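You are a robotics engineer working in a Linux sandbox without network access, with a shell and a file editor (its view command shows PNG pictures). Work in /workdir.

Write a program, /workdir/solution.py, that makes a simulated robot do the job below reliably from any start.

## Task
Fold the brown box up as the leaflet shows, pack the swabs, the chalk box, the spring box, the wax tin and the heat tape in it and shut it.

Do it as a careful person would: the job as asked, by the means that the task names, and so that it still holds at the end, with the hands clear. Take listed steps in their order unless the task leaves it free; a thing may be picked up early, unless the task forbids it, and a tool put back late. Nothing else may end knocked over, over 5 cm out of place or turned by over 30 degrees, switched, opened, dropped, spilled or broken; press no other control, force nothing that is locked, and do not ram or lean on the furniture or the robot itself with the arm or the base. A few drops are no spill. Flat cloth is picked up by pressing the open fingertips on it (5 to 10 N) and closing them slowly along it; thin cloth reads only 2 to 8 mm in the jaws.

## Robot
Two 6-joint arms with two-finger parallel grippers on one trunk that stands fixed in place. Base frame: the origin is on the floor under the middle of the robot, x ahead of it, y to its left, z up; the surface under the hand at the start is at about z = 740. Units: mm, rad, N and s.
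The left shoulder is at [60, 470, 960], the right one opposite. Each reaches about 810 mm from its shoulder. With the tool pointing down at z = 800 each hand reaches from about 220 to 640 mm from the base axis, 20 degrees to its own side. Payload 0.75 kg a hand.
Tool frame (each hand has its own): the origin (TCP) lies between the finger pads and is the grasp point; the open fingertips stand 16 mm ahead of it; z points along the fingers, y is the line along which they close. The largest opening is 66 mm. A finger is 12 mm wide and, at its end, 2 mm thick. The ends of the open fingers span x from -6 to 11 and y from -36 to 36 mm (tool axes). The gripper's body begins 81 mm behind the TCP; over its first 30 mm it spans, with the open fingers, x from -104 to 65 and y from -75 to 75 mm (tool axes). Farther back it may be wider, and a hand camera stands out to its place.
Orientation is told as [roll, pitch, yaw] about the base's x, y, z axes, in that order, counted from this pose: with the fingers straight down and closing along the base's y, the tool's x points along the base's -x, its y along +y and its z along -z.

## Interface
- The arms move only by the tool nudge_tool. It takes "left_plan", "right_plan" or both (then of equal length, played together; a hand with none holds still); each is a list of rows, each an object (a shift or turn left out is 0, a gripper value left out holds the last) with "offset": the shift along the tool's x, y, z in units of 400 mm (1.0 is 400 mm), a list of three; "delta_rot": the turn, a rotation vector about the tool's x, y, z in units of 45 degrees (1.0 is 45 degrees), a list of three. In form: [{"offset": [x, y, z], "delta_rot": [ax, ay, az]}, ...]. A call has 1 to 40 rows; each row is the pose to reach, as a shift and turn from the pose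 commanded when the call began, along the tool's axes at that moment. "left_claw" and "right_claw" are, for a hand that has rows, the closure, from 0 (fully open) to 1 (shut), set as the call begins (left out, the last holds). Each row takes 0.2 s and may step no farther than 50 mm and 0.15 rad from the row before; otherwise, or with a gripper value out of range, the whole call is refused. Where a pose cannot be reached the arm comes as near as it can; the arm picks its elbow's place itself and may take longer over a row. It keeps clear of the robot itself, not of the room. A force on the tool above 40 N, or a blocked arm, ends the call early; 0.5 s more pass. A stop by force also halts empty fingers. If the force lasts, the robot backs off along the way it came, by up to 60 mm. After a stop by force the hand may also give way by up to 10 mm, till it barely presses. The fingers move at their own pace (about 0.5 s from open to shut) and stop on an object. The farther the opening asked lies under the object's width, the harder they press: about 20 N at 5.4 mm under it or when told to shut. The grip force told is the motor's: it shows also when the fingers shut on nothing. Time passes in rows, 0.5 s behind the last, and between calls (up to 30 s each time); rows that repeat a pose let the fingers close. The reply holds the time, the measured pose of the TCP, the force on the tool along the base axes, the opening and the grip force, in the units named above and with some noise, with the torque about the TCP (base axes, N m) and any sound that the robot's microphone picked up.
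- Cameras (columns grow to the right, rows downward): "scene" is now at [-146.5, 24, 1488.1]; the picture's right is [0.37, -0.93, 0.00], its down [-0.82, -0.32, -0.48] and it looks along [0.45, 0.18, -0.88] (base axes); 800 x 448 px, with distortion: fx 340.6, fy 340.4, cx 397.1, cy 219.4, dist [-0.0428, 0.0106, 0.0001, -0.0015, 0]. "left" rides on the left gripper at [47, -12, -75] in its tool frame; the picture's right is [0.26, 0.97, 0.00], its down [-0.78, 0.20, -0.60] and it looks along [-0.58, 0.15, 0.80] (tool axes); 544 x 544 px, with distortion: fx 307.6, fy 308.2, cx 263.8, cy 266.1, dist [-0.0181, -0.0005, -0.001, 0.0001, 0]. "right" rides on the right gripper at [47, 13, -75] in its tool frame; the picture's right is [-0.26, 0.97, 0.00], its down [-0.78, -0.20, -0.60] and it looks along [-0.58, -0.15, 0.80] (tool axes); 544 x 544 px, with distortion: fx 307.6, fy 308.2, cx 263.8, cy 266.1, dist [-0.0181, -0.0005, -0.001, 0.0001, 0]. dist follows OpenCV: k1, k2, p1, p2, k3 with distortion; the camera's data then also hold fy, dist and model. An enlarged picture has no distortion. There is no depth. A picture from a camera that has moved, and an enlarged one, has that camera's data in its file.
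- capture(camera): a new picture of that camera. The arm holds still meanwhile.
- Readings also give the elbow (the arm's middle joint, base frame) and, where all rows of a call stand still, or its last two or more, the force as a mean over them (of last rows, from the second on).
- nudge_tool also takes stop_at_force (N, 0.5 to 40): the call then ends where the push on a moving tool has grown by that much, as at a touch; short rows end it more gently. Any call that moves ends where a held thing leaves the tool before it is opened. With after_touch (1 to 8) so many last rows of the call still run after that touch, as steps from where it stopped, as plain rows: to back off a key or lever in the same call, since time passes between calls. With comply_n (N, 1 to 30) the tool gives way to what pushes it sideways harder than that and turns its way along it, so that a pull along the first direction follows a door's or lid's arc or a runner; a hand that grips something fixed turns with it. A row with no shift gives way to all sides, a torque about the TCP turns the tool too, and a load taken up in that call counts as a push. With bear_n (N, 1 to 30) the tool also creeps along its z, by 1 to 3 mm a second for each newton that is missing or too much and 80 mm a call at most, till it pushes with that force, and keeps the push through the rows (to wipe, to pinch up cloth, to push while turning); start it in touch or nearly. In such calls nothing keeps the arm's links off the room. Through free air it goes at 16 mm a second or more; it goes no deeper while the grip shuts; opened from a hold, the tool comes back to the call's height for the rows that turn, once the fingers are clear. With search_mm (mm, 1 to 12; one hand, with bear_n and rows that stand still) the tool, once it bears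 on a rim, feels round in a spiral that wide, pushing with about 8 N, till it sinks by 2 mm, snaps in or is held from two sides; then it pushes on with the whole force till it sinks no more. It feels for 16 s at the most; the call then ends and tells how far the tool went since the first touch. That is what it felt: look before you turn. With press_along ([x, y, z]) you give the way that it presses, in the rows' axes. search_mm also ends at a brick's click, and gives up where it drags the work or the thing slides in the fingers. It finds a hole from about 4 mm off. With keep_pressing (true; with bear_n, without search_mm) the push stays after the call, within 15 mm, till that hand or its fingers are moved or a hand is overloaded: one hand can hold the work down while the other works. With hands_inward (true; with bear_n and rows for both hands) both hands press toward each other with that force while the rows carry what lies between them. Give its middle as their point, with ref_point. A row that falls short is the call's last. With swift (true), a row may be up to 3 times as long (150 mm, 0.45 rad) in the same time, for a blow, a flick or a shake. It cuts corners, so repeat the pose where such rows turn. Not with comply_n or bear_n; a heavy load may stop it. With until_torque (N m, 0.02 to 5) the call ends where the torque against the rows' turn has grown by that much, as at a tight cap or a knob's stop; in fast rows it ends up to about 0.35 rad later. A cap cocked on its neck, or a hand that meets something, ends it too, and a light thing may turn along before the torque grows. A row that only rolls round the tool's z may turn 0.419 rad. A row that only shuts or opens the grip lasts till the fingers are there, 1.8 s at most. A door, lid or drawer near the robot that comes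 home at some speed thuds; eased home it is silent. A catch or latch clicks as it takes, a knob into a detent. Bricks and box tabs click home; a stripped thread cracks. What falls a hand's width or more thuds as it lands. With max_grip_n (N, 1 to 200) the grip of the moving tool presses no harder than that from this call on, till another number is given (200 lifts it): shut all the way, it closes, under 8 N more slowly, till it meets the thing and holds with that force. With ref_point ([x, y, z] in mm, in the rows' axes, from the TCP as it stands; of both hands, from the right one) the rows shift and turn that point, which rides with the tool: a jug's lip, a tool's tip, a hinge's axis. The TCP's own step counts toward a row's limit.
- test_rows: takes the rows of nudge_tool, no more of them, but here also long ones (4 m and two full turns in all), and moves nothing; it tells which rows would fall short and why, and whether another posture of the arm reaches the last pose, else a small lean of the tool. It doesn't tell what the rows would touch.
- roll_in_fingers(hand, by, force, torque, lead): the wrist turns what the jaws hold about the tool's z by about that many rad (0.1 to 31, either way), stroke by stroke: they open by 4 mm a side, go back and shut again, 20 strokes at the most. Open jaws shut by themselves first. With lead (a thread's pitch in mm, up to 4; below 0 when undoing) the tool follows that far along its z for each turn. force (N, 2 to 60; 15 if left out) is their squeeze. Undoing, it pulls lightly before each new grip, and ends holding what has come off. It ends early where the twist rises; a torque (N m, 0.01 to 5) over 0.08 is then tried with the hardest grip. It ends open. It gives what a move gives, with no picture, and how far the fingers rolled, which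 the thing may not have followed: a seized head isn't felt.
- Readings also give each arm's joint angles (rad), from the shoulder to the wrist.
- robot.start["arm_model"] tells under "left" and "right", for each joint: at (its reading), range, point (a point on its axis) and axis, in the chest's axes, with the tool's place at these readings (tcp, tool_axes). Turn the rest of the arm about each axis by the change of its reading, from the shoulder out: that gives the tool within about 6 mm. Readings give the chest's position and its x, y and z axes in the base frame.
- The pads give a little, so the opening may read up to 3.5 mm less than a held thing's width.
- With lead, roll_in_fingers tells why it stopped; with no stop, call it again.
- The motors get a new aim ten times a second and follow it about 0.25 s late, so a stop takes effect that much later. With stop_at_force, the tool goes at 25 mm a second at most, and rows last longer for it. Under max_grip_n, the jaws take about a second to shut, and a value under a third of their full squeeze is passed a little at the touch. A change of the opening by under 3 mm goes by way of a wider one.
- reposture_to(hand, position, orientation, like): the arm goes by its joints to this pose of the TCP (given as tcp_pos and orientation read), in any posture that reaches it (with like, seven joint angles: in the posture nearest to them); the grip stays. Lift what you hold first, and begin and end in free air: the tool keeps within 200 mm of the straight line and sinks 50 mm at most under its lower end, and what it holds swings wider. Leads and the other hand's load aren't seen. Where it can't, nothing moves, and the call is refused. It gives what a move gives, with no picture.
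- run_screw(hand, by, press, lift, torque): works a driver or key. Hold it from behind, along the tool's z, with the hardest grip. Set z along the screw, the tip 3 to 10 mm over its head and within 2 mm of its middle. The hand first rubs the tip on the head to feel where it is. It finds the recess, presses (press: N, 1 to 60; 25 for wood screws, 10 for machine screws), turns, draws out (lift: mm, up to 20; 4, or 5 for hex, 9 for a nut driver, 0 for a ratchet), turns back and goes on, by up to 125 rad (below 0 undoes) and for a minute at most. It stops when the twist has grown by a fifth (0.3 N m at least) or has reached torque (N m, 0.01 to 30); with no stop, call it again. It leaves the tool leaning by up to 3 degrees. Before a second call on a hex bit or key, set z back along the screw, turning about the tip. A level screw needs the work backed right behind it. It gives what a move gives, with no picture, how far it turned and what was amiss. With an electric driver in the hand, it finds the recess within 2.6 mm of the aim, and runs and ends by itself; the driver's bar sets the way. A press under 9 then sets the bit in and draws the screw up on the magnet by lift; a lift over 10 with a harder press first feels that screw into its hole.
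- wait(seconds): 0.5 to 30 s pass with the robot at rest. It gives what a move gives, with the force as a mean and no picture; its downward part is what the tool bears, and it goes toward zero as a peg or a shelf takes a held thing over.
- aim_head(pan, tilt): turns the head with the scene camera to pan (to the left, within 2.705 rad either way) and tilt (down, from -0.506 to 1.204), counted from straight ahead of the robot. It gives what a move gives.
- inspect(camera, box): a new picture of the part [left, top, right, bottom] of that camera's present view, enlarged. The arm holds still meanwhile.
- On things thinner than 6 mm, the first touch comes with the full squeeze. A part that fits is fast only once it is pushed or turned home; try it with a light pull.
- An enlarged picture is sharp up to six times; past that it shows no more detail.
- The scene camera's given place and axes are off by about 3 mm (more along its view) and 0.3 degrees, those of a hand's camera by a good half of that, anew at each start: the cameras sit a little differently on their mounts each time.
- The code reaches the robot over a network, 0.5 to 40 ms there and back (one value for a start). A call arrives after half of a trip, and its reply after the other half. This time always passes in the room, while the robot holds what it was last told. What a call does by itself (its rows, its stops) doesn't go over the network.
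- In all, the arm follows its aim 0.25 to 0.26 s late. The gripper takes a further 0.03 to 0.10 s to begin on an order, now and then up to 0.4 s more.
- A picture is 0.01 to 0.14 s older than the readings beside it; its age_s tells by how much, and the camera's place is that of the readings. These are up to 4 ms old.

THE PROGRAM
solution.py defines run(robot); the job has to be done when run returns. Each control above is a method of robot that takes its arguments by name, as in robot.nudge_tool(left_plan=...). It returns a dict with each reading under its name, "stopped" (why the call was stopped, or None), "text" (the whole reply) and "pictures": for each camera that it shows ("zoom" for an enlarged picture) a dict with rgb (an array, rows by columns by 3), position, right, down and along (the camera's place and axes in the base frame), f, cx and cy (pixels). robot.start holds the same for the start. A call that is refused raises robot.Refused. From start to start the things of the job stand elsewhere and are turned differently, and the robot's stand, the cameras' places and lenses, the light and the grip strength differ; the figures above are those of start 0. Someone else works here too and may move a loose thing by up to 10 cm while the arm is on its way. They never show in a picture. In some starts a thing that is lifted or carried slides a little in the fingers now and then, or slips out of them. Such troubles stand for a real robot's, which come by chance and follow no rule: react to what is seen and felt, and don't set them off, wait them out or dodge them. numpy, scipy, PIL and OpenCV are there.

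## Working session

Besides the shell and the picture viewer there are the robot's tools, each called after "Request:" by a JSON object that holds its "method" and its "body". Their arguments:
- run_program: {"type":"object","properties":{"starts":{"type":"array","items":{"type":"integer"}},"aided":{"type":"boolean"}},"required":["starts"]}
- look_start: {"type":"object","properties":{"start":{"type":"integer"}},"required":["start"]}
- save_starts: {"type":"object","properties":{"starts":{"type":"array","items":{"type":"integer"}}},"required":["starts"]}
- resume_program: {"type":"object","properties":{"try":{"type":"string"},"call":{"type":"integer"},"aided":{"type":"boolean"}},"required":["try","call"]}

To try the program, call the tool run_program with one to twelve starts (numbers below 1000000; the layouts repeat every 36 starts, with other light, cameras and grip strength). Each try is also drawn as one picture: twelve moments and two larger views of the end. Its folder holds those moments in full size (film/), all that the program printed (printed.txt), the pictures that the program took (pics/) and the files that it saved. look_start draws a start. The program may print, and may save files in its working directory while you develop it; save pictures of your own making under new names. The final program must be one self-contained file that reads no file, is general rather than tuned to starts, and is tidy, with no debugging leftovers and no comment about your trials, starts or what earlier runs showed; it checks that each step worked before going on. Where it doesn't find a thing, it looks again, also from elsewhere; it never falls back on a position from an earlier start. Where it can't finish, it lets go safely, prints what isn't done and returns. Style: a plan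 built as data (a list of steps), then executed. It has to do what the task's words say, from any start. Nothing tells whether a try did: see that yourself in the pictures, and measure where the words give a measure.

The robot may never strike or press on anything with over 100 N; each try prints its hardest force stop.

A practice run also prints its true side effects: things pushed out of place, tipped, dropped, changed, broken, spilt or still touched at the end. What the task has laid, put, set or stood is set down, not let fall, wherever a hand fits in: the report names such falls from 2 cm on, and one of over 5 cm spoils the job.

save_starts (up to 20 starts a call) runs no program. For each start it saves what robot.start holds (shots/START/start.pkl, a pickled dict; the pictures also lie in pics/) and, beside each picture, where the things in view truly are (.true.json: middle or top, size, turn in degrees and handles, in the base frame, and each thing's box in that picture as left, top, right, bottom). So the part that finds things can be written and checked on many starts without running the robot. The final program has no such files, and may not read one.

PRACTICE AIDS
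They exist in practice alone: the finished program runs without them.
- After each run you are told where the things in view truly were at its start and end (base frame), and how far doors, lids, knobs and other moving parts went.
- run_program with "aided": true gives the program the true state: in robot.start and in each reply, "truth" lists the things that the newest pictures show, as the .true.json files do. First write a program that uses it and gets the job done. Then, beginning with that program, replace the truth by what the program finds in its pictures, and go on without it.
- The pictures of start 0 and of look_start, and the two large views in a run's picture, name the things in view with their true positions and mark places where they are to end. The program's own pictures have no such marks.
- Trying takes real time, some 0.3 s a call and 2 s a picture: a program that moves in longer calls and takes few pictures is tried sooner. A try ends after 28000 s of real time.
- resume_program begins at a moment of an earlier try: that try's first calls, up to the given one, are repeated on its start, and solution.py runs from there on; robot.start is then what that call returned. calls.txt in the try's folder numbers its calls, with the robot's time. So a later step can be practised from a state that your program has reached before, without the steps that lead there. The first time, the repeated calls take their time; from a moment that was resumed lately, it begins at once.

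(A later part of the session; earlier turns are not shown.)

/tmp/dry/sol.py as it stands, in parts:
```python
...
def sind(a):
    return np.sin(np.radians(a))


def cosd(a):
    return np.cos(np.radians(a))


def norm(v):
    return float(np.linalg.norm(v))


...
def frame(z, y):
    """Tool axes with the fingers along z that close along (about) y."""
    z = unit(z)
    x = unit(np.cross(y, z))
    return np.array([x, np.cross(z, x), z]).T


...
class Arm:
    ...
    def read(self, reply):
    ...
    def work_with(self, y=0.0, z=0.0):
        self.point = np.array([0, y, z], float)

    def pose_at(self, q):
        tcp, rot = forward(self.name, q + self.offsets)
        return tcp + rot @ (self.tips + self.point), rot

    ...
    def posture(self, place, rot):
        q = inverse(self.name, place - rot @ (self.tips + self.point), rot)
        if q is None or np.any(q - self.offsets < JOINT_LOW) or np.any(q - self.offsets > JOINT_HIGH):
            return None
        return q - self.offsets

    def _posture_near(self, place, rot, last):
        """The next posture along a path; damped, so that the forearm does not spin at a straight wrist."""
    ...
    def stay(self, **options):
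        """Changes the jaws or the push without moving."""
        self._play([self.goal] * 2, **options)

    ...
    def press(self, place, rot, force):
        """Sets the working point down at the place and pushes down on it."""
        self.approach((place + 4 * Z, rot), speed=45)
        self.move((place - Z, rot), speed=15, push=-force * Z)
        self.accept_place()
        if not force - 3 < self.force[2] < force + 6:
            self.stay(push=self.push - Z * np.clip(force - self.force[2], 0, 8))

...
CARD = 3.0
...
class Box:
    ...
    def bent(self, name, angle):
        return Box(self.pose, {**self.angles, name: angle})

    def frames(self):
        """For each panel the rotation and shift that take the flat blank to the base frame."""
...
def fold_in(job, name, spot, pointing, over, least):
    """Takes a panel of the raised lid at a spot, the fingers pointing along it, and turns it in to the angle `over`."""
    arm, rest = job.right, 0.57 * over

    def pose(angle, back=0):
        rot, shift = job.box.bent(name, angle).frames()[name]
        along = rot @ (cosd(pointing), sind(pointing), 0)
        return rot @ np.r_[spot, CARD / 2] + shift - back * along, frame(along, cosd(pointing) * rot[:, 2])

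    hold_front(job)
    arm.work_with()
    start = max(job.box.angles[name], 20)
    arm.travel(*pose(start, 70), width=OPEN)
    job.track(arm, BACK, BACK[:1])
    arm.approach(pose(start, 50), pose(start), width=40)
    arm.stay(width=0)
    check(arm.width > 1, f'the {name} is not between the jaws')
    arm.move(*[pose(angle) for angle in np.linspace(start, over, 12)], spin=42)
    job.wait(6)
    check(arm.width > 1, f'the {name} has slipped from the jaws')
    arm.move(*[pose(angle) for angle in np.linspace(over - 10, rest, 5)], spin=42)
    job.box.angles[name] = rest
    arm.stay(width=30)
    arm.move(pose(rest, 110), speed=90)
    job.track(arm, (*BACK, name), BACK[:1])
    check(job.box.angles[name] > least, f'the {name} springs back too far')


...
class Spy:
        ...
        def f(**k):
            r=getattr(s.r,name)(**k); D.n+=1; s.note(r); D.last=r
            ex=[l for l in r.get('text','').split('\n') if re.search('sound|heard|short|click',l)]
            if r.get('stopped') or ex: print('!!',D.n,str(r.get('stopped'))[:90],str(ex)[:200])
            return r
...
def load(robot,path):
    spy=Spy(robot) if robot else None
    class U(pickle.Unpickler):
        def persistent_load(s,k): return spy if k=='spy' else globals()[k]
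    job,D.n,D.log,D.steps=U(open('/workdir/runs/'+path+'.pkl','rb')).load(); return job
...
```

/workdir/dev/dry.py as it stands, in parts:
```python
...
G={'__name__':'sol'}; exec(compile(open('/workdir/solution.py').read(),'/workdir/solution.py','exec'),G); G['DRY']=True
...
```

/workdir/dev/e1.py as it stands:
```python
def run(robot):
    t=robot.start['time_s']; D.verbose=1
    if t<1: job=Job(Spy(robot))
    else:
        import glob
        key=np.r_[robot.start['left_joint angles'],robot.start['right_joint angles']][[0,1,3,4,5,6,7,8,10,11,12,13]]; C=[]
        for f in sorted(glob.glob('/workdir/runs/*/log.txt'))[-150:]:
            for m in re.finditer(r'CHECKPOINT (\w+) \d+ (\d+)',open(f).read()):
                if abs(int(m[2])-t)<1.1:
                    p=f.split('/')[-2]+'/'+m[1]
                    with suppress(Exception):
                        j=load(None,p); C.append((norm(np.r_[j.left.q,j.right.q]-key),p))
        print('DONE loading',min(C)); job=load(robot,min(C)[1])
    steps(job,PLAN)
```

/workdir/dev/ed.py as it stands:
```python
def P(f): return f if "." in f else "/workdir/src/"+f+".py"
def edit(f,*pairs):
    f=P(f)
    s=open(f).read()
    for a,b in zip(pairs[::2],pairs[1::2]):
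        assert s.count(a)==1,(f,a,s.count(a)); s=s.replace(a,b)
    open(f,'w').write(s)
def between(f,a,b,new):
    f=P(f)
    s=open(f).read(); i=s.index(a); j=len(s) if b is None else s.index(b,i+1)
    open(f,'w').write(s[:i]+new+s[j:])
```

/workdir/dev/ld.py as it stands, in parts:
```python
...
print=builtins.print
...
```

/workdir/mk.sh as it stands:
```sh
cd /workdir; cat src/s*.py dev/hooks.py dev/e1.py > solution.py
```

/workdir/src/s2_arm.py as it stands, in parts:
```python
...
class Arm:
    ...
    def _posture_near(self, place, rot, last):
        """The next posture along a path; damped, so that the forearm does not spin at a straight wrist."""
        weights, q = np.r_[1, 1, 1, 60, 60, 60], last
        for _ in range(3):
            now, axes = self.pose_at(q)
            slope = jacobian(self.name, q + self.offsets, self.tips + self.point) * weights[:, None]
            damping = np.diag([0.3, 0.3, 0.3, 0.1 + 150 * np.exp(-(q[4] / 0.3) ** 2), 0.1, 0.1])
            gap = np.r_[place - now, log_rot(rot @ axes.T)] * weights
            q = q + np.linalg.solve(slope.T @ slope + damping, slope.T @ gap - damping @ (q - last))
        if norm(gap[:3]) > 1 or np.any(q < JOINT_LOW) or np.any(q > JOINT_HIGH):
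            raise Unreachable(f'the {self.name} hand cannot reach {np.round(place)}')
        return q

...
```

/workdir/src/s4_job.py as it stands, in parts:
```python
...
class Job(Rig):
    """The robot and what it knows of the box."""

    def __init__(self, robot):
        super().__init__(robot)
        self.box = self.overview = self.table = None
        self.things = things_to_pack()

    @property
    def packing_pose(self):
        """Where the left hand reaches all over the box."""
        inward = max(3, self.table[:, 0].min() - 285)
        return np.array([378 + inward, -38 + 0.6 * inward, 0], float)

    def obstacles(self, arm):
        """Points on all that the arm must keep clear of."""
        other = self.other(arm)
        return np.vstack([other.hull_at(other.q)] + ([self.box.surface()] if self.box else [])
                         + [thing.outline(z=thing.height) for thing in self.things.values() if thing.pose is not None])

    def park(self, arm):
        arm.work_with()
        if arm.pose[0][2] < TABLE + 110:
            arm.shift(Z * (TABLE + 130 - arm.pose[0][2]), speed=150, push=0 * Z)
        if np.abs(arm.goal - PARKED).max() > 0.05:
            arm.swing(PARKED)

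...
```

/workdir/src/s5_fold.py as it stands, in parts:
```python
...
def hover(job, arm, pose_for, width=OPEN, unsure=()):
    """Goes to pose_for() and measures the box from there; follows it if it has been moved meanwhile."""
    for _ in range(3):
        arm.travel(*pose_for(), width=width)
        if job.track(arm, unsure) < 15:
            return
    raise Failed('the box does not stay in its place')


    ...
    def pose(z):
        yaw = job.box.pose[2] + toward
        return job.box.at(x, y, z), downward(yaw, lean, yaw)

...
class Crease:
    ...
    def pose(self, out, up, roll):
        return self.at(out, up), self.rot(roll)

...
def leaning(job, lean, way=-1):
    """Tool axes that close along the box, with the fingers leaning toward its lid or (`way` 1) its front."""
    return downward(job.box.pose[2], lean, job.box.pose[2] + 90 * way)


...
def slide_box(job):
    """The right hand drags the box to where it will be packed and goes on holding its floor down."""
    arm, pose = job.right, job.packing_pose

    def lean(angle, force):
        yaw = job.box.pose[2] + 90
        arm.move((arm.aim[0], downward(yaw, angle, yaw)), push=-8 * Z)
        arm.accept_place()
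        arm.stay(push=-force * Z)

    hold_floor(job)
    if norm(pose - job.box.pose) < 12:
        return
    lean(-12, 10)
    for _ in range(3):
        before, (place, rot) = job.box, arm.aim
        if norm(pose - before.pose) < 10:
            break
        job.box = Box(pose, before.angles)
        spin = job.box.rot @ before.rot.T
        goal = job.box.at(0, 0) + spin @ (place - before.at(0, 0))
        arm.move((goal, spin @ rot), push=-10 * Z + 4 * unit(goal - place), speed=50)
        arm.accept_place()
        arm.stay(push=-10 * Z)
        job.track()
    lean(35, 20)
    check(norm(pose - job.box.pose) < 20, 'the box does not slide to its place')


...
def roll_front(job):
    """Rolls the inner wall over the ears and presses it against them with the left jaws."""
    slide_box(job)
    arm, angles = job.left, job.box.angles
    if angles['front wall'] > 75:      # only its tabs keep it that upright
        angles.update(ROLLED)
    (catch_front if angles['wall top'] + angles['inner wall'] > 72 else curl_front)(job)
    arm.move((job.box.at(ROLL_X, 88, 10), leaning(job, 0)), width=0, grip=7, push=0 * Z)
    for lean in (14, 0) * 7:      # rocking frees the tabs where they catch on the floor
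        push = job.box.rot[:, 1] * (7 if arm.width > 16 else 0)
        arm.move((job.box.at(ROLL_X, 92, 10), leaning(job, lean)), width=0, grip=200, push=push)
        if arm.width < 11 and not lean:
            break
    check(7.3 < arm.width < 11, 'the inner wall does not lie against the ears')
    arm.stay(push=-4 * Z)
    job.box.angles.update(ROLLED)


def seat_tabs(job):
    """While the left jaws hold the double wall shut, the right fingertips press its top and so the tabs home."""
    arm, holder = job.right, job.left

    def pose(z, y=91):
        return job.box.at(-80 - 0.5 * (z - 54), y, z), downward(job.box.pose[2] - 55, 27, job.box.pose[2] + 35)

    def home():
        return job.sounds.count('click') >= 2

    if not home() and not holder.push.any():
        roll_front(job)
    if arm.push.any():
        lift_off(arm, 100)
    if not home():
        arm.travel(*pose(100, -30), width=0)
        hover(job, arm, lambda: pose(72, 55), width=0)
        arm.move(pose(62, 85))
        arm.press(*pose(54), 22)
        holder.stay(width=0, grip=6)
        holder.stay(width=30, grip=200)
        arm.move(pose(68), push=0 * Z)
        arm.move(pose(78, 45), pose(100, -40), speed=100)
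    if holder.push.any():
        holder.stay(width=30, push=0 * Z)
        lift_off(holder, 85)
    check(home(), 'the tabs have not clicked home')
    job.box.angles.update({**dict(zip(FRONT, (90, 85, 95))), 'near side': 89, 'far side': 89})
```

```bash
cd /workdir; cat dev/dry.py dev/ld.py; cat src/s7_things.py
```

```text
"""Kinematic dry run: catches Python errors and unreachable poses. Vision is stubbed."""
import sys,os,json,pickle,numpy as np,io,contextlib
os.makedirs('/tmp/dry',exist_ok=True); os.chdir('/tmp/dry')
G={'__name__':'sol'}; exec(compile(open('/workdir/solution.py').read(),'/workdir/solution.py','exec'),G); G['DRY']=True
st=int(sys.argv[1]); S=pickle.load(open(f'/workdir/shots/{st}/start.pkl','rb')); S['truth']=json.load(open(f'/workdir/shots/{st}/pics/000_scene.true.json'))['things']
def _b(*r): return np.stack(np.meshgrid(*[np.linspace(a,b,2+int(abs(b-a)/10)) for a,b in r]),-1).reshape(-1,3)
HULL0=np.vstack([_b((-27,27),(-27,27),(-45,-75)),_b((-33,22),(-75,75),(-80,-108)),_b((-110,-35),(-25,25),(-92,-135)),_b((40,65),(-25,25),(-70,-92)),_b((-35,35),(-35,35),(-108,-230))])
from scipy.spatial import cKDTree
def call(s,name,**k):
    r=dict(S); r["pictures"]=dict(S["pictures"],zoom=S["pictures"]["scene"]); HH=[]; f=sys._getframe(1); w=[]
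    while f: w.append(f'{f.f_code.co_name}+{f.f_lineno-f.f_code.co_firstlineno}'); f=f.f_back
    G['D'].t+=.8+.2*len(k.get('left_plan',k.get('right_plan',[])))+k.get('seconds',0)
    for a in s.arms:
        a.q=a.goal.copy(); a.force=-a.push
        if a.name+'_claw' in k: a.width=66*(1-k[a.name+'_claw']) or (HELD[0] if any(x.startswith('take') for x in w) else 0)
        p,R=G['forward'](a.name,a.q+a.offsets); H=p+HULL0@R.T; HH.append(H)
        if H[:,2].min()<744: print('DRY table',w[4:8],a.name,H[:,2].min(),file=sys.stderr)
        if ((H[:,0]-.3*(H[:,2]-740))*(H[:,1]<110)).max()>615: print('DRY leaflet',w[4:8],(H[:,0]-.3*(H[:,2]-740)).max(),file=sys.stderr)
        if ((H[:,0]<188)&(H[:,2]<843)).any(): print('DRY plate',w[4:8],a.name,file=sys.stderr)
    d=cKDTree(HH[0]).query(HH[1])[0].min()
    if d<20: print('DRY hands',w[4:8],d,file=sys.stderr)
    return r
G['Rig'].call=call; G['Arm'].regain_aim=lambda a:None
G['fit_outline']=lambda v,m,s,r:np.zeros(len(s))
G['Job']._fitted=lambda s,b,*a:b; G['View'].votes=lambda *a:np.array([300,0]); G['fingertip_error']=lambda *a:0; _ck=G['check']; G['check']=lambda h,c:_ck(h,c) if 'no way' in c or 'no room' in c else None
TT={t['name']:t for t in S['truth']}
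def find(t,v,a):
    if t.pose is None: t.pose=np.r_[TT[t.name]['centre'][:2],TT[t.name]['yaw']] if t.name in TT else np.array([640.,230,0])
    return True
G['Thing'].find=find
_pc=G['plan_carry']
def pc(job,t,*a):
    r=_pc(job,t,*a); HELD[0]=t.width; print('PLAN',t.name,t.pose,r and (r[0].name,r[1],np.round(r[3]))); return r
G['plan_carry']=pc; HELD=[0]
b=[t for t in S['truth'] if t['name']=='brown box'][0]
G['search_box']=lambda *a:(1,np.r_[b['centre'][:2],(b['yaw']+360)%360-180])
class Rb: start=S; Refused=RuntimeError
with contextlib.redirect_stdout(sys.stdout if len(sys.argv)>2 else io.StringIO()): G['run'](Rb)
print('dry ok',int(G['D'].t),'s',len(G['D'].views),'views')
"""from ld import * : the solution's names plus picture loaders"""
import sys,os,json,glob,pickle
os.makedirs('/tmp/dry',exist_ok=True)
_src=''.join(open(f).read() for f in sorted(glob.glob('/workdir/src/s*.py')))+open('/workdir/dev/hooks.py').read()
DRY=True
exec(compile(_src,'/tmp/dry/sol.py','exec'),globals()); open('/tmp/dry/sol.py','w').write(_src)
print=builtins.print
def pic(f):
    p=json.load(open(f[:-4]+'.json')); p['rgb']=cv2.imread(f)[...,::-1]; return p
def view(f): return View(pic(f),'scene' if 'scene' in f or 'zoom' in f else 'left' if 'left' in f else 'right')
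def sheet(ims,path='/tmp/a.jpg',h=300,W=1800):
    ims=[cv2.resize(np.clip(i,0,255).astype(np.uint8),None,fx=min(h/i.shape[0],W/i.shape[1]),fy=min(h/i.shape[0],W/i.shape[1]),interpolation=cv2.INTER_AREA) for i in ims]
    rows=[np.zeros((h,W,3),np.uint8)]; x=0
    for i in ims:
        if x+i.shape[1]>W: rows.append(rows[0]*0); x=0
        rows[-1][:min(h,i.shape[0]),x:x+i.shape[1]]=i[:h]; x+=i.shape[1]
    cv2.imwrite(path,np.vstack(rows)[...,::-1])
def masks(v):
    im=v.rgb*0.6; im[v.card]+=(90,0,0); im[v.table]+=(0,0,90)
    im=np.ascontiguousarray(np.clip(im,0,255).astype(np.uint8))
    for p in v.edges: cv2.circle(im,tuple(np.round(p).astype(int).tolist()),1,(0,255,0),-1)
    return im
def rec(f):
    r=pickle.load(open(f,'rb')); V=[]
    for d in r['views']:
        g=d['given']; v=View(dict(position=g[0],right=g[1][:,0],down=g[1][:,1],along=g[1][:,2],f=d['f'],cx=d['c'][0],cy=d['c'][1],rgb=unblur(cv2.imdecode(d['jpg'],1),max(.8,d['f']/900))),d['camera'])
        v.place,v.axes=d['place'],d['axes']; V.append(v)
    r['views']=V; r['before']=Box(**r['before']); r['after']=Box(**r['after']); return r
def unblur(im,s): im=im.astype(np.float32); return np.clip(2*im-cv2.GaussianBlur(im,(0,0),s),0,255)


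# ---------------------------------------------------------------- finding the things

COMPASS = np.array([(cosd(a), sind(a)) for a in range(0, 360, 10)])


class Thing:
    """A thing to pack.  Boxes are known by their hue, round things by their rims; `pose` is x, y, yaw."""

    def __init__(self, name, size, hues=None, hole=None):
        self.name, self.hues, self.hole, self.pose = name, hues, hole, None
        self.length, self.width, self.height = size
        self.round = hues is None

    def outline(self, pose=None, z=0.0):
        x, y, yaw = self.pose if pose is None else pose
        ring = COMPASS if self.round else np.clip(1.6 * COMPASS, -1, 1)
        return np.c_[ring * (self.length, self.width) / 2, np.full(len(ring), z)] @ turn(Z, yaw).T + (x, y, TABLE)

    def find(self, view, area):
        """Takes the pose in which the view shows the thing inside the polygon `area`; tells whether it does."""
        low, high = area.min(0) - 50, area.max(0) + 50
        cells = np.stack(np.meshgrid(np.arange(low[0], high[0]), np.arange(low[1], high[1])), -1)
        layers = view.from_above(np.dstack([view.warm, view.green, view.light]), cells, TABLE + self.height)
        allowed = cv2.fillConvexPoly(np.zeros(cells.shape[:2], np.uint8), (area - low).astype(np.int32), 1) > 0
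        pose = (self._by_rim if self.round else self._by_hue)(view, cells, allowed, *layers.transpose(2, 0, 1))
        if pose is not None:
            yaw = 0 if self.pose is None else self.pose[2]
            self.pose = np.r_[pose[:2], yaw + (0 if self.round else wrap(pose[2] - yaw, 180))]
        return pose is not None

    def _by_hue(self, view, cells, allowed, warm, green, light):
        hue = np.where((np.hypot(warm, green) > 0.2) & (light > 0.2), np.degrees(np.arctan2(green, warm)), -180)
        fringe = cv2.dilate(hue, np.ones((7, 7))) > self.hues[1] + 30      # brown blurs into green by way of yellow
        coloured = (hue > self.hues[0]) & (hue < self.hues[1]) & (light > 0.25) & ~fringe
        count, blobs = cv2.connectedComponents(cv2.dilate(coloured.astype(np.uint8), np.ones((7, 7))))
        found = []
        for points in (cells[coloured & (blobs == k)] for k in range(1, count)):
            if not 150 < len(points) < 4000:
                continue
            middle, sides, angle = cv2.minAreaRect(points.astype(np.float32))
            seen = np.sort(points @ COMPASS.T, axis=0)[-3]

            def errors(values, foot):
                corners = np.vstack([self.outline(values[:3], z) for z in (foot, self.height)])
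                shadow = view.on_plane(view.project(corners), TABLE + self.height)[:, :2]
                return np.r_[(shadow @ COMPASS.T).max(0) + values[3] - seen, 2 * values[3]]

            for yaw, foot in product((angle, angle + 90), (0, self.height)):      # sides in shadow show no hue
                fit = least_squares(errors, [*middle, yaw, 0], args=(foot,), loss='soft_l1', max_nfev=25)
                if map_coordinates(allowed, (fit.x[:2] - cells[0, 0])[::-1, None], order=0)[0]:
                    found.append((fit.cost, *fit.x[:3]))
        self.score = min(found)[0] if found else -1
        return np.array(min(found)[1:]) if found and min(found)[0] < 30 else None

    def _by_rim(self, view, cells, allowed, warm, green, light):
        def around(layer, radius):
            layer = cv2.GaussianBlur(layer, (0, 0), 1.2)
            return np.array([np.roll(layer, -np.round(radius * way).astype(int), (1, 0)) for way in COMPASS[::2]])

        if self.hole:
            red = light * np.exp(warm / 2)
            step = np.sort(around(red, self.hole / 2 + 3) - around(red, self.hole / 2 - 3), axis=0)
            allowed = allowed & (np.sort(around(warm, (self.hole + self.width) / 4), axis=0)[2] > 0.35)
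        else:
            step = np.sort(around(light, self.width / 2 - 3) - around(light, self.width / 2 + 2), axis=0)
            allowed = allowed & (np.sort(around(np.hypot(warm, green), self.width / 2 - 3), axis=0)[-2] < 0.25)
        score = step[1:10].mean(0) * allowed
        self.score = score.max()
        return np.r_[cells[score > 0.9 * score.max()].mean(0), 0] if score.max() > 0.11 else None


def things_to_pack():
    things = (Thing('swabs', (85, 34, 20), hues=(90, 150)),
              Thing('chalk box', (62, 40, 18), hues=(14.5, 45)),
              Thing('spring box', (55, 40, 20), hues=(-45, -10)),
              Thing('wax tin', (50, 50, 20)),
              Thing('heat tape', (52, 52, 19), hole=24))
    return {thing.name: thing for thing in things}


def survey(job):
    """Views of the whole table: first from the head, then from the left hand at several places."""
    for arm in job.arms:
        job.park(arm)
    for right, left in ((-150, 400), (-560, 0)):
        yield job.close_up(block((250, 720), (right, left), (TABLE, TABLE)))
    for y in (300, 160, 40):
        place = np.array([370, y, TABLE + 210])
        job.left.travel(place, downward(bearing(job.left, place)), width=OPEN)
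        yield job.look(job.left)


def find_things(job, *names):
    """Searches the table for the things."""
    missing = [job.things[name] for name in names]
    for view in survey(job):
        missing = [thing for thing in missing if not thing.find(view, job.table)]
        if not missing:
            return
    raise Failed(f'the {missing[0].name} is nowhere to be seen')


def spot_nearby(job, arm, thing):
    """Looks for the thing about where it was, from the hand and else from the head."""
    area = thing.pose[:2] + 120 * COMPASS
    return (thing.find(job.look(arm), area)
            or thing.find(job.close_up(np.c_[area, np.full(len(area), TABLE)]), area))


# ---------------------------------------------------------------- carrying the things

SLOTS = {'swabs': (-5, 22, -82), 'chalk box': (56, 31, 0), 'spring box': (-48, -49, -90), 'wax tin': (36, -48, -75),
         'heat tape': (-60, 25, 0)}
GRIPS = [(tilt, flip) for tilt in (0, 12, 22, 30, 37) for flip in (0, 180)]
GRIP_DEPTH = 7
Load = namedtuple('Load', 'thing grip outline')


def holding(pose, grip, up=0, back=0):
    """The hand's pose with this grip on a thing at the pose; or `up` above it, or `back` along the fingers."""
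    (x, y, yaw), (tilt, flip) = pose, grip
    rot = downward(yaw + flip, tilt, yaw)
    return (x, y, TABLE + 11 + tilt / 25 + up) - back * rot[:, 2], rot


def effort(arm, pose, grip, walls, in_slot=False):
    """How hard it is for the arm to take a thing from the pose or to set it down there."""
    low = arm.posture(*holding(pose, grip))
    high = None if low is None else arm.posture(*holding(pose, grip, up=70))
    if high is None:
        return np.inf
    hull = arm.hull_at(low)
    room = min(room_around(hull), walls.query(hull[BODY] if in_slot else hull)[0].min() - 12)
    return np.exp(6 * (0.7 - high[2])) + (low[5] / 2.4) ** 6 + low[3] ** 4 / 4 + max(0, 10 - room) / 2


def plan_carry(job, thing, goals, into_box):
    """The easiest arm, grip and turn of the grip about the thing that take it to one of the goals, and that goal."""
    best, plan, walls = 9, None, cKDTree(job.box.surface())
    for arm in job.arms:
        arm.work_with(z=-GRIP_DEPTH)
        for grip in GRIPS[:8] if into_box else GRIPS:
            cost, twist = min((effort(arm, thing.pose + twist * Z, grip, walls) + grip[0] / 25, twist)
                              for twist in range(0, 360, 15 if thing.round else 180))
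            for price, goal in goals:
                total = cost + price + (cost + price < best and effort(arm, goal, grip, walls, into_box))
                if total < best:
                    best, plan = total, (arm, grip, twist, goal)
    return plan


class Space:
    """The room on the table for a thing, between the other things and the points `taken`."""

    def __init__(self, job, thing, taken):
        others = [other.outline() for other in job.things.values() if other is not thing and other.pose is not None]
        self.job, self.thing, self.taken = job, thing, cKDTree(np.vstack([taken, *others])[:, :2])

    def room(self, pose):
        outline = self.thing.outline(pose)[:, :2]
        to_edge = min(cv2.pointPolygonTest(self.job.table, tuple(point), True) for point in outline[::2])
        return min(self.taken.query(outline)[0].min(), to_edge + 8, 45)

    def free_places(self):
        """Poses with room for the fingers too, each with a price for being far off or cramped."""
        places = []
        for spot in block((290, 590), (-150, 330), (0, 0)):
            distance = min(norm((spot - shoulder)[:2]) for shoulder in SHOULDER.values())
            for pose in (spot + bearing(arm, spot) * Z for arm in self.job.arms):
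                room = self.room(pose)
                if room > 26:
                    places.append((distance / 150 - room / 25, tuple(pose)))
        return sorted(places)

    def best_slide(self, heading):
        """The free way back against the heading that gains most in nearness and room."""
        start, ways = self.thing.pose, []
        for angle in range(-75, 76, 15):
            for length in range(10, 101, 10):
                way = -length * turn(Z, heading + angle)[:, 0]
                room = self.room(start + way)
                if room < 8:
                    break
                ways.append((length * cosd(angle) + 3 * min(room, 28), tuple(way)))
        check(ways, f'there is no room to move the {self.thing.name}')
        return np.array(max(ways)[1])


def take(job, thing, goals, into_box=False):
    """Picks the thing up with a grip that suits one of the goals.  Returns arm, grip and goal, or None if none does."""
    for _ in range(4):
        plan, before = plan_carry(job, thing, goals, into_box), thing.pose
        if not plan:
            return None
        arm, grip, twist, goal = plan
        job.park(job.other(arm))
        arm.travel(*holding(thing.pose + twist * Z, grip, back=75), width=OPEN)
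        if not spot_nearby(job, arm, thing):
            find_things(job, thing.name)
        elif norm(thing.pose - before) < 18:
            pose = thing.pose + twist * Z
            arm.approach(holding(pose, grip, back=25), holding(pose, grip), width=thing.width + 16, speed=70)
            arm.stay(width=0)
            tcp, rot = forward(arm.name, arm.q + arm.offsets)
            if not abs(arm.width - thing.width) < 6:
                arm.stay(width=OPEN)
            arm.move(holding(pose, grip, up=65), speed=80)
            if abs(arm.width - thing.width) < 6:
                arm.load, thing.pose = Load(thing, grip, (thing.outline() - tcp) @ rot), None
                return arm, grip, goal
    raise Failed(f'the {thing.name} cannot be picked up')


def set_down(arm, pose, level):
    """Lowers the held thing onto a surface `level` above the table and lets go."""
    thing, grip, _ = arm.load
    check(abs(arm.width - thing.width) < 6, f'the {thing.name} has slipped from the fingers')
    arm.approach(holding(pose, grip, up=65), holding(pose, grip, up=level + 24))
    arm.move(holding(pose, grip, up=level - 1.5), speed=30, push=-2 * Z)
    held = abs(arm.width - thing.width) < 6
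    arm.stay(width=thing.width + 9)
    arm.load, thing.pose = None, np.array(pose, float)
    arm.move(holding(pose, grip, up=8, back=70), speed=80, push=0 * Z)
    check(held, f'the {thing.name} has slipped from the fingers')


def draw_nearer(job, thing):
    """Slides a thing that no grip reaches toward an arm, with the fingertips on its top."""
    before = thing.pose
    arm = job.left if norm((before - SHOULDER['left'])[:2]) < 718 else job.right
    heading = bearing(arm, before)
    rot = downward(heading, 42, heading)
    job.park(job.other(arm))
    arm.work_with()
    arm.travel(np.r_[before[:2], TABLE + 30] - 60 * rot[:, 2], rot, width=OPEN)
    if spot_nearby(job, arm, thing) and norm(thing.pose - before) < 18:
        way = Space(job, thing, job.box.surface()).best_slide(heading)
        arm.stay(width=14)
        arm.press(np.r_[thing.pose[:2], TABLE + thing.height + 3], rot, 6)
        arm.shift(way, push=arm.push + 2 * unit(way), speed=45)
        arm.accept_place()
        arm.shift(20 * Z - 60 * rot[:, 2], push=0 * Z)
        thing.pose = thing.pose + way
    find_things(job, thing.name)


def put_aside(job, thing, taken):
    """Moves the thing to a free place on the table that is easy to reach."""
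    plan = take(job, thing, Space(job, thing, taken).free_places())
    if not plan:
        return draw_nearer(job, thing)
    arm, grip, goal = plan
    arm.travel(*holding(goal, grip, up=65))
    set_down(arm, goal, 0)


def unload(job, arm):
    """Sets what the hand still holds down on a free place of the table."""
    thing, grip, _ = arm.load
    if abs(arm.width - thing.width) < 6:
        arm.work_with(z=-GRIP_DEPTH)
        places = [(price, np.add(place, twist * Z)) for price, place in Space(job, thing, job.box.surface()).free_places()
                  for twist in (0, 180)]
        check(places, f'there is no room for the {thing.name}')
        walls = cKDTree(job.box.surface())
        goal = min(places, key=lambda option: option[0] + effort(arm, option[1], grip, walls))[1]
        arm.travel(*holding(goal, grip, up=65))
        set_down(arm, goal, 0)
    arm.load = None


def swept_area(job):
    """Points on the table that the box and the left fingers will pass over while it is folded."""
    stations, (x, y, _) = [job.box.pose, (*SIDES_POSE[:2], job.box.pose[2]), SIDES_POSE], job.packing_pose
    points = [Box(pose).rims()[::4] for a, b in zip(stations, stations[1:]) for pose in np.linspace(a, b, 9)]
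    return np.vstack(points + [block((x - 130, x + 125), (-300, y + 115), (0, 0))])


def clear_space(job):
    """Moves those things aside that lie where the box is to be folded."""
    find_things(job, *job.things)
    taken = swept_area(job)
    near = cKDTree(taken[:, :2])
    for _ in range(5):
        in_way = [thing for thing in job.things.values() if near.query(thing.outline()[:, :2])[0].min() < 15]
        if not in_way:
            return
        for thing in sorted(in_way, key=lambda thing: -thing.pose[1]):
            put_aside(job, thing, taken)
        find_things(job, *job.things)
    raise Failed('things lie in the way')


def pack(job, name):
    """Sets the thing into its slot in the box; first nearer on the table, if no one grip suits both places."""
    thing, (x, y, yaw) = job.things[name], SLOTS[name]

    def slot(twist):
        return np.r_[job.box.at(x, y)[:2], job.box.pose[2] + yaw + twist]

    def in_place():
        return norm(thing.pose[:2] - slot(0)[:2]) < 14

    restore_place(job)
    if thing.pose is None or in_place():
        find_things(job, name)
    if in_place():
        return
    for _ in range(6):
        plan = take(job, thing, [(0, slot(0)), (0, slot(180))], into_box=True)
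        if plan:
            break
        put_aside(job, thing, job.box.surface())
    check(plan, f'there is no way to pack the {name}')
    arm, grip, twist = *plan[:2], plan[2][2] - slot(0)[2]
    hover(job, arm, lambda: holding(slot(twist), grip, up=70), width=None)
    set_down(arm, slot(twist), CARD)
    if not spot_nearby(job, arm, thing):
        find_things(job, name)
    check(in_place(), f'the {name} does not lie in its place')
```

```bash
cd /workdir/dev; cat > t1x.py <<'E'
from ed import *
edit('s5_fold',
"leaning(job, 0)), width=0, grip=7, push=0 * Z)","leaning(job, 0)), speed=5, width=0, grip=7, push=0 * Z)",
"width=0, grip=200, push=push)","width=0, grip=40, push=push)",
"holder.stay(width=30, push=0 * Z)","holder.stay(width=30, grip=200, push=0 * Z)")
edit('s6_lid',
"""    start = max(job.box.angles[name], 20)
""","""    start = max(job.box.angles[name], 20)
    while pointing > 100 and arm.posture(*pose(start, 125)) is None:
        pointing -= 2
""")
E
python t1x.py; cd ..; sh mk.sh; cd dev
cat > t1x.py <<'E'
from ld import *
for r in sorted(glob.glob('/workdir/runs/08[145]_*')):
    j=load(None,r.split('/')[-1]+'/c1'); print(r[-11:],np.degrees(j.left.offsets),np.degrees(j.right.offsets),j.table[:,0].min())
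E
python t1x.py
python - <<'E'
s=open('/workdir/dev/dry.py').read()
s=s[:s.index('class Rb')]+'''
class Rb: start=S; Refused=RuntimeError
G['Arm']._way_to=lambda a,q:np.linspace(a.goal,q,3); G['Job'].close_up=lambda *a:None
rng=np.random.default_rng(st)
for trial in range(int(sys.argv[2])):
    job=G['Job'](G['Spy'](Rb)); job.box=G['Box'](G['SIDES_POSE']); edge=rng.choice([250,312,320]); job.table=np.array([[edge,-600],[760,500.]])
    for a in job.arms: a.offsets=np.radians(rng.normal(size=6)*[1.5,.7,.7,3,2.5,2.5])
    bw=rng.uniform(19,35)
    def track(arm=None,unsure=(),unknown=()):
        c=G['SIDES_POSE'] if job.box.pose[1]<-120 else job.packing_pose
        job.box.pose=c+rng.uniform(-1,1,3)*(8,8,4)
        if 18<job.box.angles['back wall']<40: job.box.angles['back wall']=bw
        return 0
    job.track=track
    for k,step in enumerate(G['PLAN']):
        if k in (0,1,2) or 'pack' in step.text: continue
        try: step.action(job,*step.arguments)
        except G['Failed'] as e:
            import traceback
            print(k,step.text,e,edge,job.box.pose,int(bw),[f'{f.name}:{f.lineno}' for f in traceback.extract_tb(e.__traceback__)][1:4],flush=True)
'''
open('/workdir/dev/dry2.py','w').write(s)
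E
time (for s in 1 2; do OMP_NUM_THREADS=1 timeout 500 python dry2.py $s 25 2>/tmp/d2_$s.err & done; wait); cat /tmp/d2_?.err | sed -E 's/ [0-9.]+$//' | sort | uniq -c | sort -rn | head -20
```

```text
081_start10 [-0.9 -0.4  0.3  1.1  3.5  1.5] [-0.   0.1 -0.   0.8  1.4  1.7] 220.0
081_start11 [ 0.3 -0.1  0.   0.1  2.   0.3] [ 1.4 -0.   0.2 -4.1  1.8  0.5] 264.0
081_start12 [-1.4 -0.6  0.3  3.1  1.9  0.5] [ 0.6  0.2 -0.5 -0.7  0.4 -1.1] 220.0
081_start13 [ 0.2  0.   0.5  0.8 -2.8  1.7] [ 1.6  0.2 -0.  -5.8  0.1  2.9] 248.0
/081_start8 [ 0.5 -0.2  0.3  0.1 -1.3  2.4] [ 0.1  0.1  0.  -2.2  0.5 -5. ] 228.0
/081_start9 [-1.2  0.3 -0.6  2.1  3.4  1.2] [ 0.3 -0.2  0.2 -1.1  2.1 -2.6] 216.0
084_start14 [ 0.7  0.2 -0.2 -1.   0.4 -2.6] [ 0.5 -0.   0.1 -2.1  1.3  2.9] 264.0
084_start15 [ 0.7 -0.   0.3 -2.1  1.3  1.6] [ 1.   0.4 -0.2 -2.7  1.7  3.7] 244.0
084_start16 [ 0.7 -0.1  0.4 -2.1  0.2 -1.1] [-1.7 -0.1 -0.3  3.7  2.7 -0.6] 224.0
084_start17 [-1.8 -0.7  0.5  5.2  1.   1.8] [-1.3 -0.5  0.3  2.8  1.3 -0.1] 244.0
084_start18 [-1.8 -0.8  1.1  2.   1.   2.6] [-1.7 -0.3 -0.   5.7 -1.1 -0.2] 224.0
084_start19 [ 0.4 -0.1 -0.3  0.9 -1.4  0.7] [-0.7 -0.7  0.7 -0.5  0.4  1.8] 264.0
085_start15 [ 0.7 -0.1  0.4 -2.   1.3  1.6] [ 1.1  0.5 -0.3 -2.6  1.8  3.7] 244.0
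085_start19 [ 0.4 -0.1 -0.3  0.9 -1.4  0.7] [-0.7 -0.5  0.6 -0.5  0.4  1.7] 264.0
085_start20 [ 0.6  0.1 -0.2 -1.8 -0.2 -2.7] [-0.8  0.4 -0.9  2.8  0.8 -5.4] 224.0
085_start21 [-0.2  0.  -0.6  3.1 -1.5 -0.7] [-1.1 -0.4  0.4  0.   0.9 -0.2] 224.0
085_start22 [ 1.8  0.2 -0.1 -2.9 -2.2  2.6] [-1.5 -0.5  0.7  2.1  1.  -2.5] 312.0
085_start23 [ 0.5 -0.1  0.  -0.3  0.6  3.2] [ 0.7  0.  -0.1 -2.3  1.8 -1.7] 224.0
25 shut the lid the right hand cannot reach [372.   3. 870.] 320 [414.9 -18.8  -0.4] 29 ['shut_lid:1451', 'move:313', '_posture_near:249']
25 shut the lid the right hand cannot reach [375.   6. 870.] 320 [418.5 -16.7  -1. ] 24 ['shut_lid:1451', 'move:313', '_posture_near:249']
25 shut the lid the right hand cannot reach [363.   3. 870.] 320 [406.6 -16.8   2.3] 29 ['shut_lid:1451', 'move:313', '_posture_near:249']
17 fold in the flap the right hand cannot reach [ 457. -322.  849.] 320 [415.8  -9.8  -1.6] 21 ['fold_in:1377', 'move:313', '_posture_near:249']
25 shut the lid the right hand cannot reach [375.  12. 870.] 320 [418.8 -10.6  -0.8] 21 ['shut_lid:1451', 'move:313', '_posture_near:249']
25 shut the lid the right hand cannot reach [364.  14. 870.] 320 [407.3  -9.4  -1.9] 20 ['shut_lid:1451', 'move:313', '_posture_near:249']
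17 fold in the flap the right hand cannot reach [ 453. -326.  851.] 320 [408.1 -14.8  -0.9] 22 ['fold_in:1377', 'move:313', '_posture_near:249']
25 shut the lid the right hand cannot reach [365.  -3. 870.] 312 [409.8 -21.7   3. ] 33 ['shut_lid:1451', 'move:313', '_posture_near:249']
3 fold up the far side the right hand cannot reach [ 578. -235.  775.] 250 [ 420.  -205.6    3.9] 33 ['fold_side:1057', 'grip:1040', 'approach:363']
25 shut the lid the right hand cannot reach [369.  -5. 870.] 312 [412.9 -25.2   1.9] 30 ['shut_lid:1451', 'move:313', '_posture_near:249']
25 shut the lid the right hand cannot reach [365.  -8. 870.] 312 [408.5 -28.7   0.8] 25 ['shut_lid:1451', 'move:313', '_posture_near:249']
25 shut the lid the right hand cannot reach [366.   6. 870.] 312 [410.1 -13.8   2.4] 29 ['shut_lid:1451', 'move:313', '_posture_near:249']
25 shut the lid the right hand cannot reach [358.  -4. 870.] 312 [401.8 -24.3   1.4] 20 ['shut_lid:1451', 'move:313', '_posture_near:249']
25 shut the lid the right hand cannot reach [377.  -1. 870.] 320 [420.1 -23.6  -1.2] 32 ['shut_lid:1451', 'move:313', '_posture_near:249']
17 fold in the flap the right hand cannot reach [ 422. -349.  843.] 250 [379.9 -31.6  -1.4] 20 ['fold_in:1377', 'move:313', '_posture_near:249']
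17 fold in the flap the right hand cannot reach [ 436. -340.  853.] 312 [403.6 -26.7  -3.3] 22 ['fold_in:1377', 'move:313', '_posture_near:249']
25 shut the lid the right hand cannot reach [363.   5. 870.] 312 [406.4 -15.3   1.4] 22 ['shut_lid:1451', 'move:313', '_posture_near:249']
15 fold in the far wing the right hand cannot reach [ 577. -307.  885.] 312 [412.2 -23.6   2.9] 30 ['fold_in:1374', 'approach:363', 'move:313']
25 shut the lid the right hand cannot reach [353.   2. 870.] 312 [397.3 -18.1   2. ] 33 ['shut_lid:1451', 'move:313', '_posture_near:249']
17 fold in the flap the right hand cannot reach [ 443. -318.  864.] 320 [412.2 -10.1  -3.6] 25 ['fold_in:1377', 'move:313', '_posture_near:249']
25 shut the lid the right hand cannot reach [365.   4. 870.] 320 [409.4 -15.9   2.2] 25 ['shut_lid:1451', 'move:313', '_posture_near:249']
25 shut the lid the right hand cannot reach [365.  -2. 870.] 320 [409.1 -22.1   2. ] 26 ['shut_lid:1451', 'move:313', '_posture_near:249']
17 fold in the flap the right hand cannot reach [ 437. -352.  845.] 250 [380.5 -41.2   1.3] 20 ['fold_in:1377', 'move:313', '_posture_near:249']
25 shut the lid the right hand cannot reach [367.   2. 870.] 312 [411.3 -17.8   2.1] 26 ['shut_lid:1451', 'move:313', '_posture_near:249']
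25 shut the lid the right hand cannot reach [376.   8. 870.] 320 [421.  -11.3   2.6] 23 ['shut_lid:1451', 'move:313', '_posture_near:249']
25 shut the lid the right hand cannot reach [360.   4. 870.] 312 [405.2 -14.6   3.8] 29 ['shut_lid:1451', 'move:313', '_posture_near:249']
     19 DRY hands ['seat_tabs+20', '<module>+52']
     19 DRY hands ['seat_tabs+19', '<module>+52']
     19 DRY hands ['press+6', 'seat_tabs+18', '<module>+52']
     19 DRY hands ['press+3', 'seat_tabs+18', '<module>+52']
     16 DRY plate ['grip+12', 'fold_side+5', '<module>+52'] right
     16 DRY plate ['approach+2', 'grip+10', 'fold_side+5', '<module>+52'] right
     16 DRY hands ['approach+2', 'press+2', 'seat_tabs+18', '<module>+52']
     11 DRY leaflet ['travel+4', 'fold_in+14', '<module>+52']
      7 DRY leaflet ['grip+12', 'fold_side+5', '<module>+52']
      7 DRY leaflet ['approach+2', 'grip+10', 'fold_side+5', '<module>+52']
      6 DRY leaflet ['fold_in+17', '<module>+52']
      6 DRY leaflet ['approach+2', 'fold_in+16', '<module>+52']
      5 DRY plate ['fold_in+17', '<module>+52'] right
      5 DRY plate ['approach+2', 'fold_in+16', '<module>+52'] right
      4 DRY hands ['seat_tabs+17', '<module>+52']
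      4 DRY hands ['fold_ear+18', '<module>+52']
      3 DRY hands ['seat_tabs+21', '<module>+52']
      2 DRY plate ['fold_in+24', '<module>+52'] right
      2 DRY plate ['fold_in+22', '<module>+52'] right
      1 DRY plate ['travel+4', 'fold_in+14', '<module>+52'] right
real	2m46.299s
user	5m16.736s
sys	0m0.365s
```

```bash
cd /workdir/dev; cat > t1x.py <<'E'
from ld import *
j=load(None,'085_start19/c17'); a=j.right; a.work_with()
rng=np.random.default_rng(0)
def run(pointing,verbose=False):
    def pose(angle, back=0):
        rot, shift = j.box.bent('flap', angle).frames()['flap']
        along = rot @ (cosd(pointing), sind(pointing), 0)
        return rot @ np.r_[(50,-345), CARD / 2] + shift - back * along, frame(along, cosd(pointing) * rot[:, 2])
    q=a.posture(*pose(20)); Q=[]
    for an in np.r_[np.arange(20,140,2.4),np.arange(140,80,-2.4)]:
        try: q=a._posture_near(*pose(an),q); Q.append(np.degrees(q))
        except Unreachable:
            if verbose: print('fail',an,np.degrees(a.offsets),Q[0],Q[-2],Q[-1])
            return 1
    return 0
for p in (50,45,40,55,60):
  rng=np.random.default_rng(0); n=0
  for k in range(60):
    a.offsets=np.radians(rng.normal(size=6)*[1.5,.7,.7,3,2.5,2.5]); j.box.pose=np.array([385,-36,0])+rng.uniform(-1,1,3)*(10,8,4); j.box.angles['back wall']=rng.uniform(18,33); j.box.angles['lid']=-2
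    n+=run(p,p==50 and n<4)
  print(p,n)
E
python t1x.py
```

```text
fail 63.199999999999974 [-0.9  0.  -1.6 -0.7 -3.1 -1.8] [ -1.5  13.3 147.8 -53.7 -42.   80.9] [ 18.7   2.7 140.7 -15.2   2.7  38.5] [ 19.2   2.7 139.6 -17.8   5.3  40. ]
fail 63.199999999999974 [-0.9  0.1 -0.1  0.6  1.7 -1.9] [ -3.4  13.3 145.6 -57.8 -47.1  82.1] [ 17.6   2.5 139.1 -21.9  -1.8  42.8] [ 18.4   2.5 137.9 -25.5   1.1  45.6]
fail 63.199999999999974 [ 1.6 -0.2  0.1 -2.5 -1.3 -0. ] [ -6.   13.9 144.9 -55.4 -44.1  80.7] [ 15.3   3.  138.3 -25.3   2.1  47.4] [ 16.5   3.1 137.  -31.4   5.7  53.1]
fail 60.799999999999976 [-0.4 -0.1 -0.7  1.8 -0.5 -1.1] [ -0.1   9.9 149.4 -53.5 -42.   79.3] [ 18.9   0.4 141.8 -13.5   0.   35.3] [ 19.3   0.4 140.8 -15.5   2.4  36.1]
50 15
45 1
40 0
55 7
60 15
```

```bash
cd /workdir/dev; cat > t2x.py <<'E'
from ed import *
edit('s2_arm',
"""            damping = np.diag([0.3, 0.3, 0.3, 0.1 + 150 * np.exp(-(q[4] / 0.3) ** 2), 0.1, 0.1])
""","",
"""        for _ in range(3):
            now, axes""","""        damping = np.diag([0.3, 0.3, 0.3, 0.1 + 150 * np.exp(-(last[4] / 0.3) ** 2), 0.1, 0.1])
        for _ in range(3):
            now, axes""",
"if norm(gap[:3]) > 1 or","if norm(self.pose_at(q)[0] - place) > 1 or")
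between('s4_job',"    @property\n    def packing_pose","    def obstacles",'''    @property
    def rolling_pose(self):
        """Where both hands reach the front wall, and the table is under the place that they press."""
        return np.array([max(381, self.table[:, 0].min() + 93), -36, 0], float)

    @property
    def packing_pose(self):
        """Where the left hand reaches all over the box and the right hand all over its lid."""
        return np.array([max(381, self.table[:, 0].min() + 76), -38, 0], float)

''')
edit('s5_fold',"arm, pose = job.right, job.packing_pose","arm, pose = job.right, job.rolling_pose",
"drags the box to where it will be packed and","drags the box to where the left one reaches it, and")
edit('s7_things',"SIDES_POSE], job.packing_pose","SIDES_POSE], job.rolling_pose")
E
python t2x.py; python t1x.py; cd ..; sh mk.sh; cd dev; sed -i 's/else job.packing_pose/else job.packing_pose if k>13 else job.rolling_pose/' dry2.py;  (for s in 1 2; do OMP_NUM_THREADS=1 timeout 500 python dry2.py $s 30 2>/tmp/d2_$s.err & done; wait); grep -h "hands" /tmp/d2_?.err | sort -t']' -k2 -n | head -5
```

```text
fail 63.199999999999974 [-0.9  0.  -1.6 -0.7 -3.1 -1.8] [ -1.5  13.3 147.8 -53.7 -42.   80.9] [ 18.6   2.7 140.9 -12.5   2.2  35.7] [ 19.    2.7 140.  -13.    4.3  35. ]
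fail 63.199999999999974 [-0.4 -0.1 -0.7  1.8 -0.5 -1.1] [ -0.1   9.9 149.4 -53.5 -42.   79.3] [ 19.    0.4 141.5  -7.9   0.6  28.3] [ 19.3   0.5 140.5 -11.2   2.8  30.5]
fail 55.99999999999998 [-0.2  0.3 -0.3  0.2 -0.7  0.7] [  3.6   3.2 152.1 -47.4 -36.1  76.6] [ 20.   -3.9 143.5 -13.9   1.8  38.8] [ 20.9  -3.8 141.9 -21.2   5.4  45.5]
fail 72.79999999999997 [-0.5  0.2 -0.8  3.6 -4.3 -2.6] [ -4.7  21.7 140.  -65.8 -47.1  84.6] [ 18.7   8.  135.2 -21.1   4.6  34.1] [ 19.4   8.1 134.  -26.4   7.5  38.5]
50 6
45 1
40 0
55 4
60 11
17 fold in the flap the right hand cannot reach [ 426. -350.  841.] 250 [387.1 -31.3  -2. ] 19 ['fold_in:1381', 'move:313', '_posture_near:249']
17 fold in the flap the right hand cannot reach [ 413. -352.  848.] 250 [374.8 -37.   -2.2] 21 ['fold_in:1381', 'move:313', '_posture_near:249']
3 fold up the far side the right hand cannot reach [ 578. -235.  775.] 250 [ 420.  -205.6    3.9] 33 ['fold_side:1061', 'grip:1044', 'approach:363']
17 fold in the flap the right hand cannot reach [ 419. -357.  843.] 320 [389.8 -38.4  -3.8] 19 ['fold_in:1381', 'move:313', '_posture_near:249']
DRY hands ['press+3', 'seat_tabs+18', '<module>+52'] 5.525625982309705
DRY hands ['press+6', 'seat_tabs+18', '<module>+52'] 5.525625982309705
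DRY hands ['seat_tabs+19', '<module>+52'] 5.525625982309705
DRY hands ['seat_tabs+20', '<module>+52'] 5.525625982309705
DRY hands ['press+3', 'seat_tabs+18', '<module>+52'] 8.352569822569889
```

```bash
cd /workdir; for r in runs/08[145]_*; do echo ${r#runs/} $(sed -n '/CHECKPOINT c2 /,/CHECKPOINT c4 /p' $r/log.txt | grep -E "track|CHECKPOINT c3" | sed -E 's/.*track (\[[^]]*\]).*/\1/; s/CHECKPOINT.*/|/; s/\.[0-9]*//g' | tr '\n' ' '); done
```

```text
081_start10 [ 384 -151 -25] [ 402 -204 -27 ] | [ 403 -205 -27 ] [ 400 -203 -26] [ 381 -195 -26] [ 415 -214 0]
081_start11 [434 -96 14] [ 397 -190 16] | [ 398 -189 16] [ 392 -191 16] [ 372 -195 16] [ 412 -213 -0]
081_start12 | [ 416 -218 -15] [ 408 -218 -15] [ 390 -213 -15] [ 413 -212 1 ]
081_start13 [ 413 -281 -4] [ 408 -217 -3] | [ 409 -215 -3] [ 405 -216 -3] [ 384 -215 -4] [ 415 -212 0 ]
081_start8 [ 420 -320 -4] [ 408 -222 -3] | [ 407 -220 -3 ] [ 401 -221 -3] [ 380 -221 -2] [ 413 -213 0]
081_start9 [ 371 -269 -23] [ 405 -218 -23] | [ 406 -216 -23] [ 397 -212 -23] [ 379 -208 -23] [ 416 -213 0]
084_start14 [ 499 -299 -3] [ 410 -219 -0] | [ 410 -217 -0] [ 402 -216 -0] [ 381 -220 -0] [ 415 -213 0 ]
084_start15 [ 406 -277 -5] [ 406 -217 -4] | [ 406 -216 -4] [ 398 -215 -4] [ 373 -216 -4] [ 412 -213 1 ]
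084_start16 [ 373 -196 5] [ 396 -208 5] | [ 395 -206 5] [ 389 -207 5] [ 366 -211 5] [ 415 -214 0]
084_start17 [ 403 -286 5] [ 405 -227 6 ] | [ 404 -223 5] [ 400 -224 5] [ 381 -227 5] [ 413 -211 0]
084_start18 [ 373 -236 -13 ] [ 404 -218 -13] | [ 403 -215 -13] [ 398 -214 -13] [ 379 -214 -12] [ 414 -213 0]
084_start19 [ 424 -240 5] [ 400 -216 6] | [ 402 -214 6] [ 396 -215 6] [ 372 -218 6] [ 411 -216 0]
085_start15 [ 407 -277 -5 ] [ 406 -217 -4] | [ 407 -216 -4] [ 401 -216 -4] [ 378 -216 -4] [ 415 -212 0]
085_start19 [ 424 -240 5] [ 400 -216 6] | [ 402 -214 6] [ 399 -214 6 ] [ 378 -215 6] [ 414 -217 -0 ]
085_start20 | [ 417 -234 -13] [ 410 -233 -13] [ 388 -232 -13 ] [ 408 -217 0]
085_start21 [ 437 -249 16] [ 395 -216 17] | [ 393 -212 17] [ 387 -215 17] [ 369 -220 17] [ 414 -212 -0]
085_start22 [ 543 -297 2] [ 405 -216 8] | [ 406 -214 8] [ 402 -214 8] [ 381 -219 8] [ 414 -213 -0]
085_start23 [ 430 -216 8] [ 401 -213 8] | [ 402 -212 8] [ 393 -214 9 ] [ 371 -219 8] [ 412 -215 0]
```

```bash
cd /workdir; sed -i 's/if norm(self.pose_at(q)\[0\] - place) > 1 or/if norm(self.pose_at(q)[0] - place) > 3 or/' src/s2_arm.py; cd dev; python t1x.py; cd ..; sh mk.sh; python - <<'E'
import json
for s in range(36):
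    T={t['name']:t for t in json.load(open(f'/workdir/shots/{s}/pics/000_scene.true.json'))['things']}
    print(s,T.get('cross bar',{}).get('centre',[0,0])[:2],end='; ')
E
```

```text
50 0
45 0
40 0
55 1
60 0
0 [0, 0]; 1 [0, 0]; 2 [0, 0]; 3 [0, 0]; 4 [0, 0]; 5 [0, 0]; 6 [0, 0]; 7 [0, 0]; 8 [0, 0]; 9 [0, 0]; 10 [0, 0]; 11 [0, 0]; 12 [0, 0]; 13 [0, 0]; 14 [0, 0]; 15 [0, 0]; 16 [0, 0]; 17 [0, 0]; 18 [0, 0]; 19 [0, 0]; 20 [0, 0]; 21 [0, 0]; 22 [0, 0]; 23 [0, 0]; 24 [0, 0]; 25 [0, 0]; 26 [0, 0]; 27 [0, 0]; 28 [0, 0]; 29 [0, 0]; 30 [0, 0]; 31 [0, 0]; 32 [0, 0]; 33 [0, 0]; 34 [0, 0]; 35 [0, 0]; 
```

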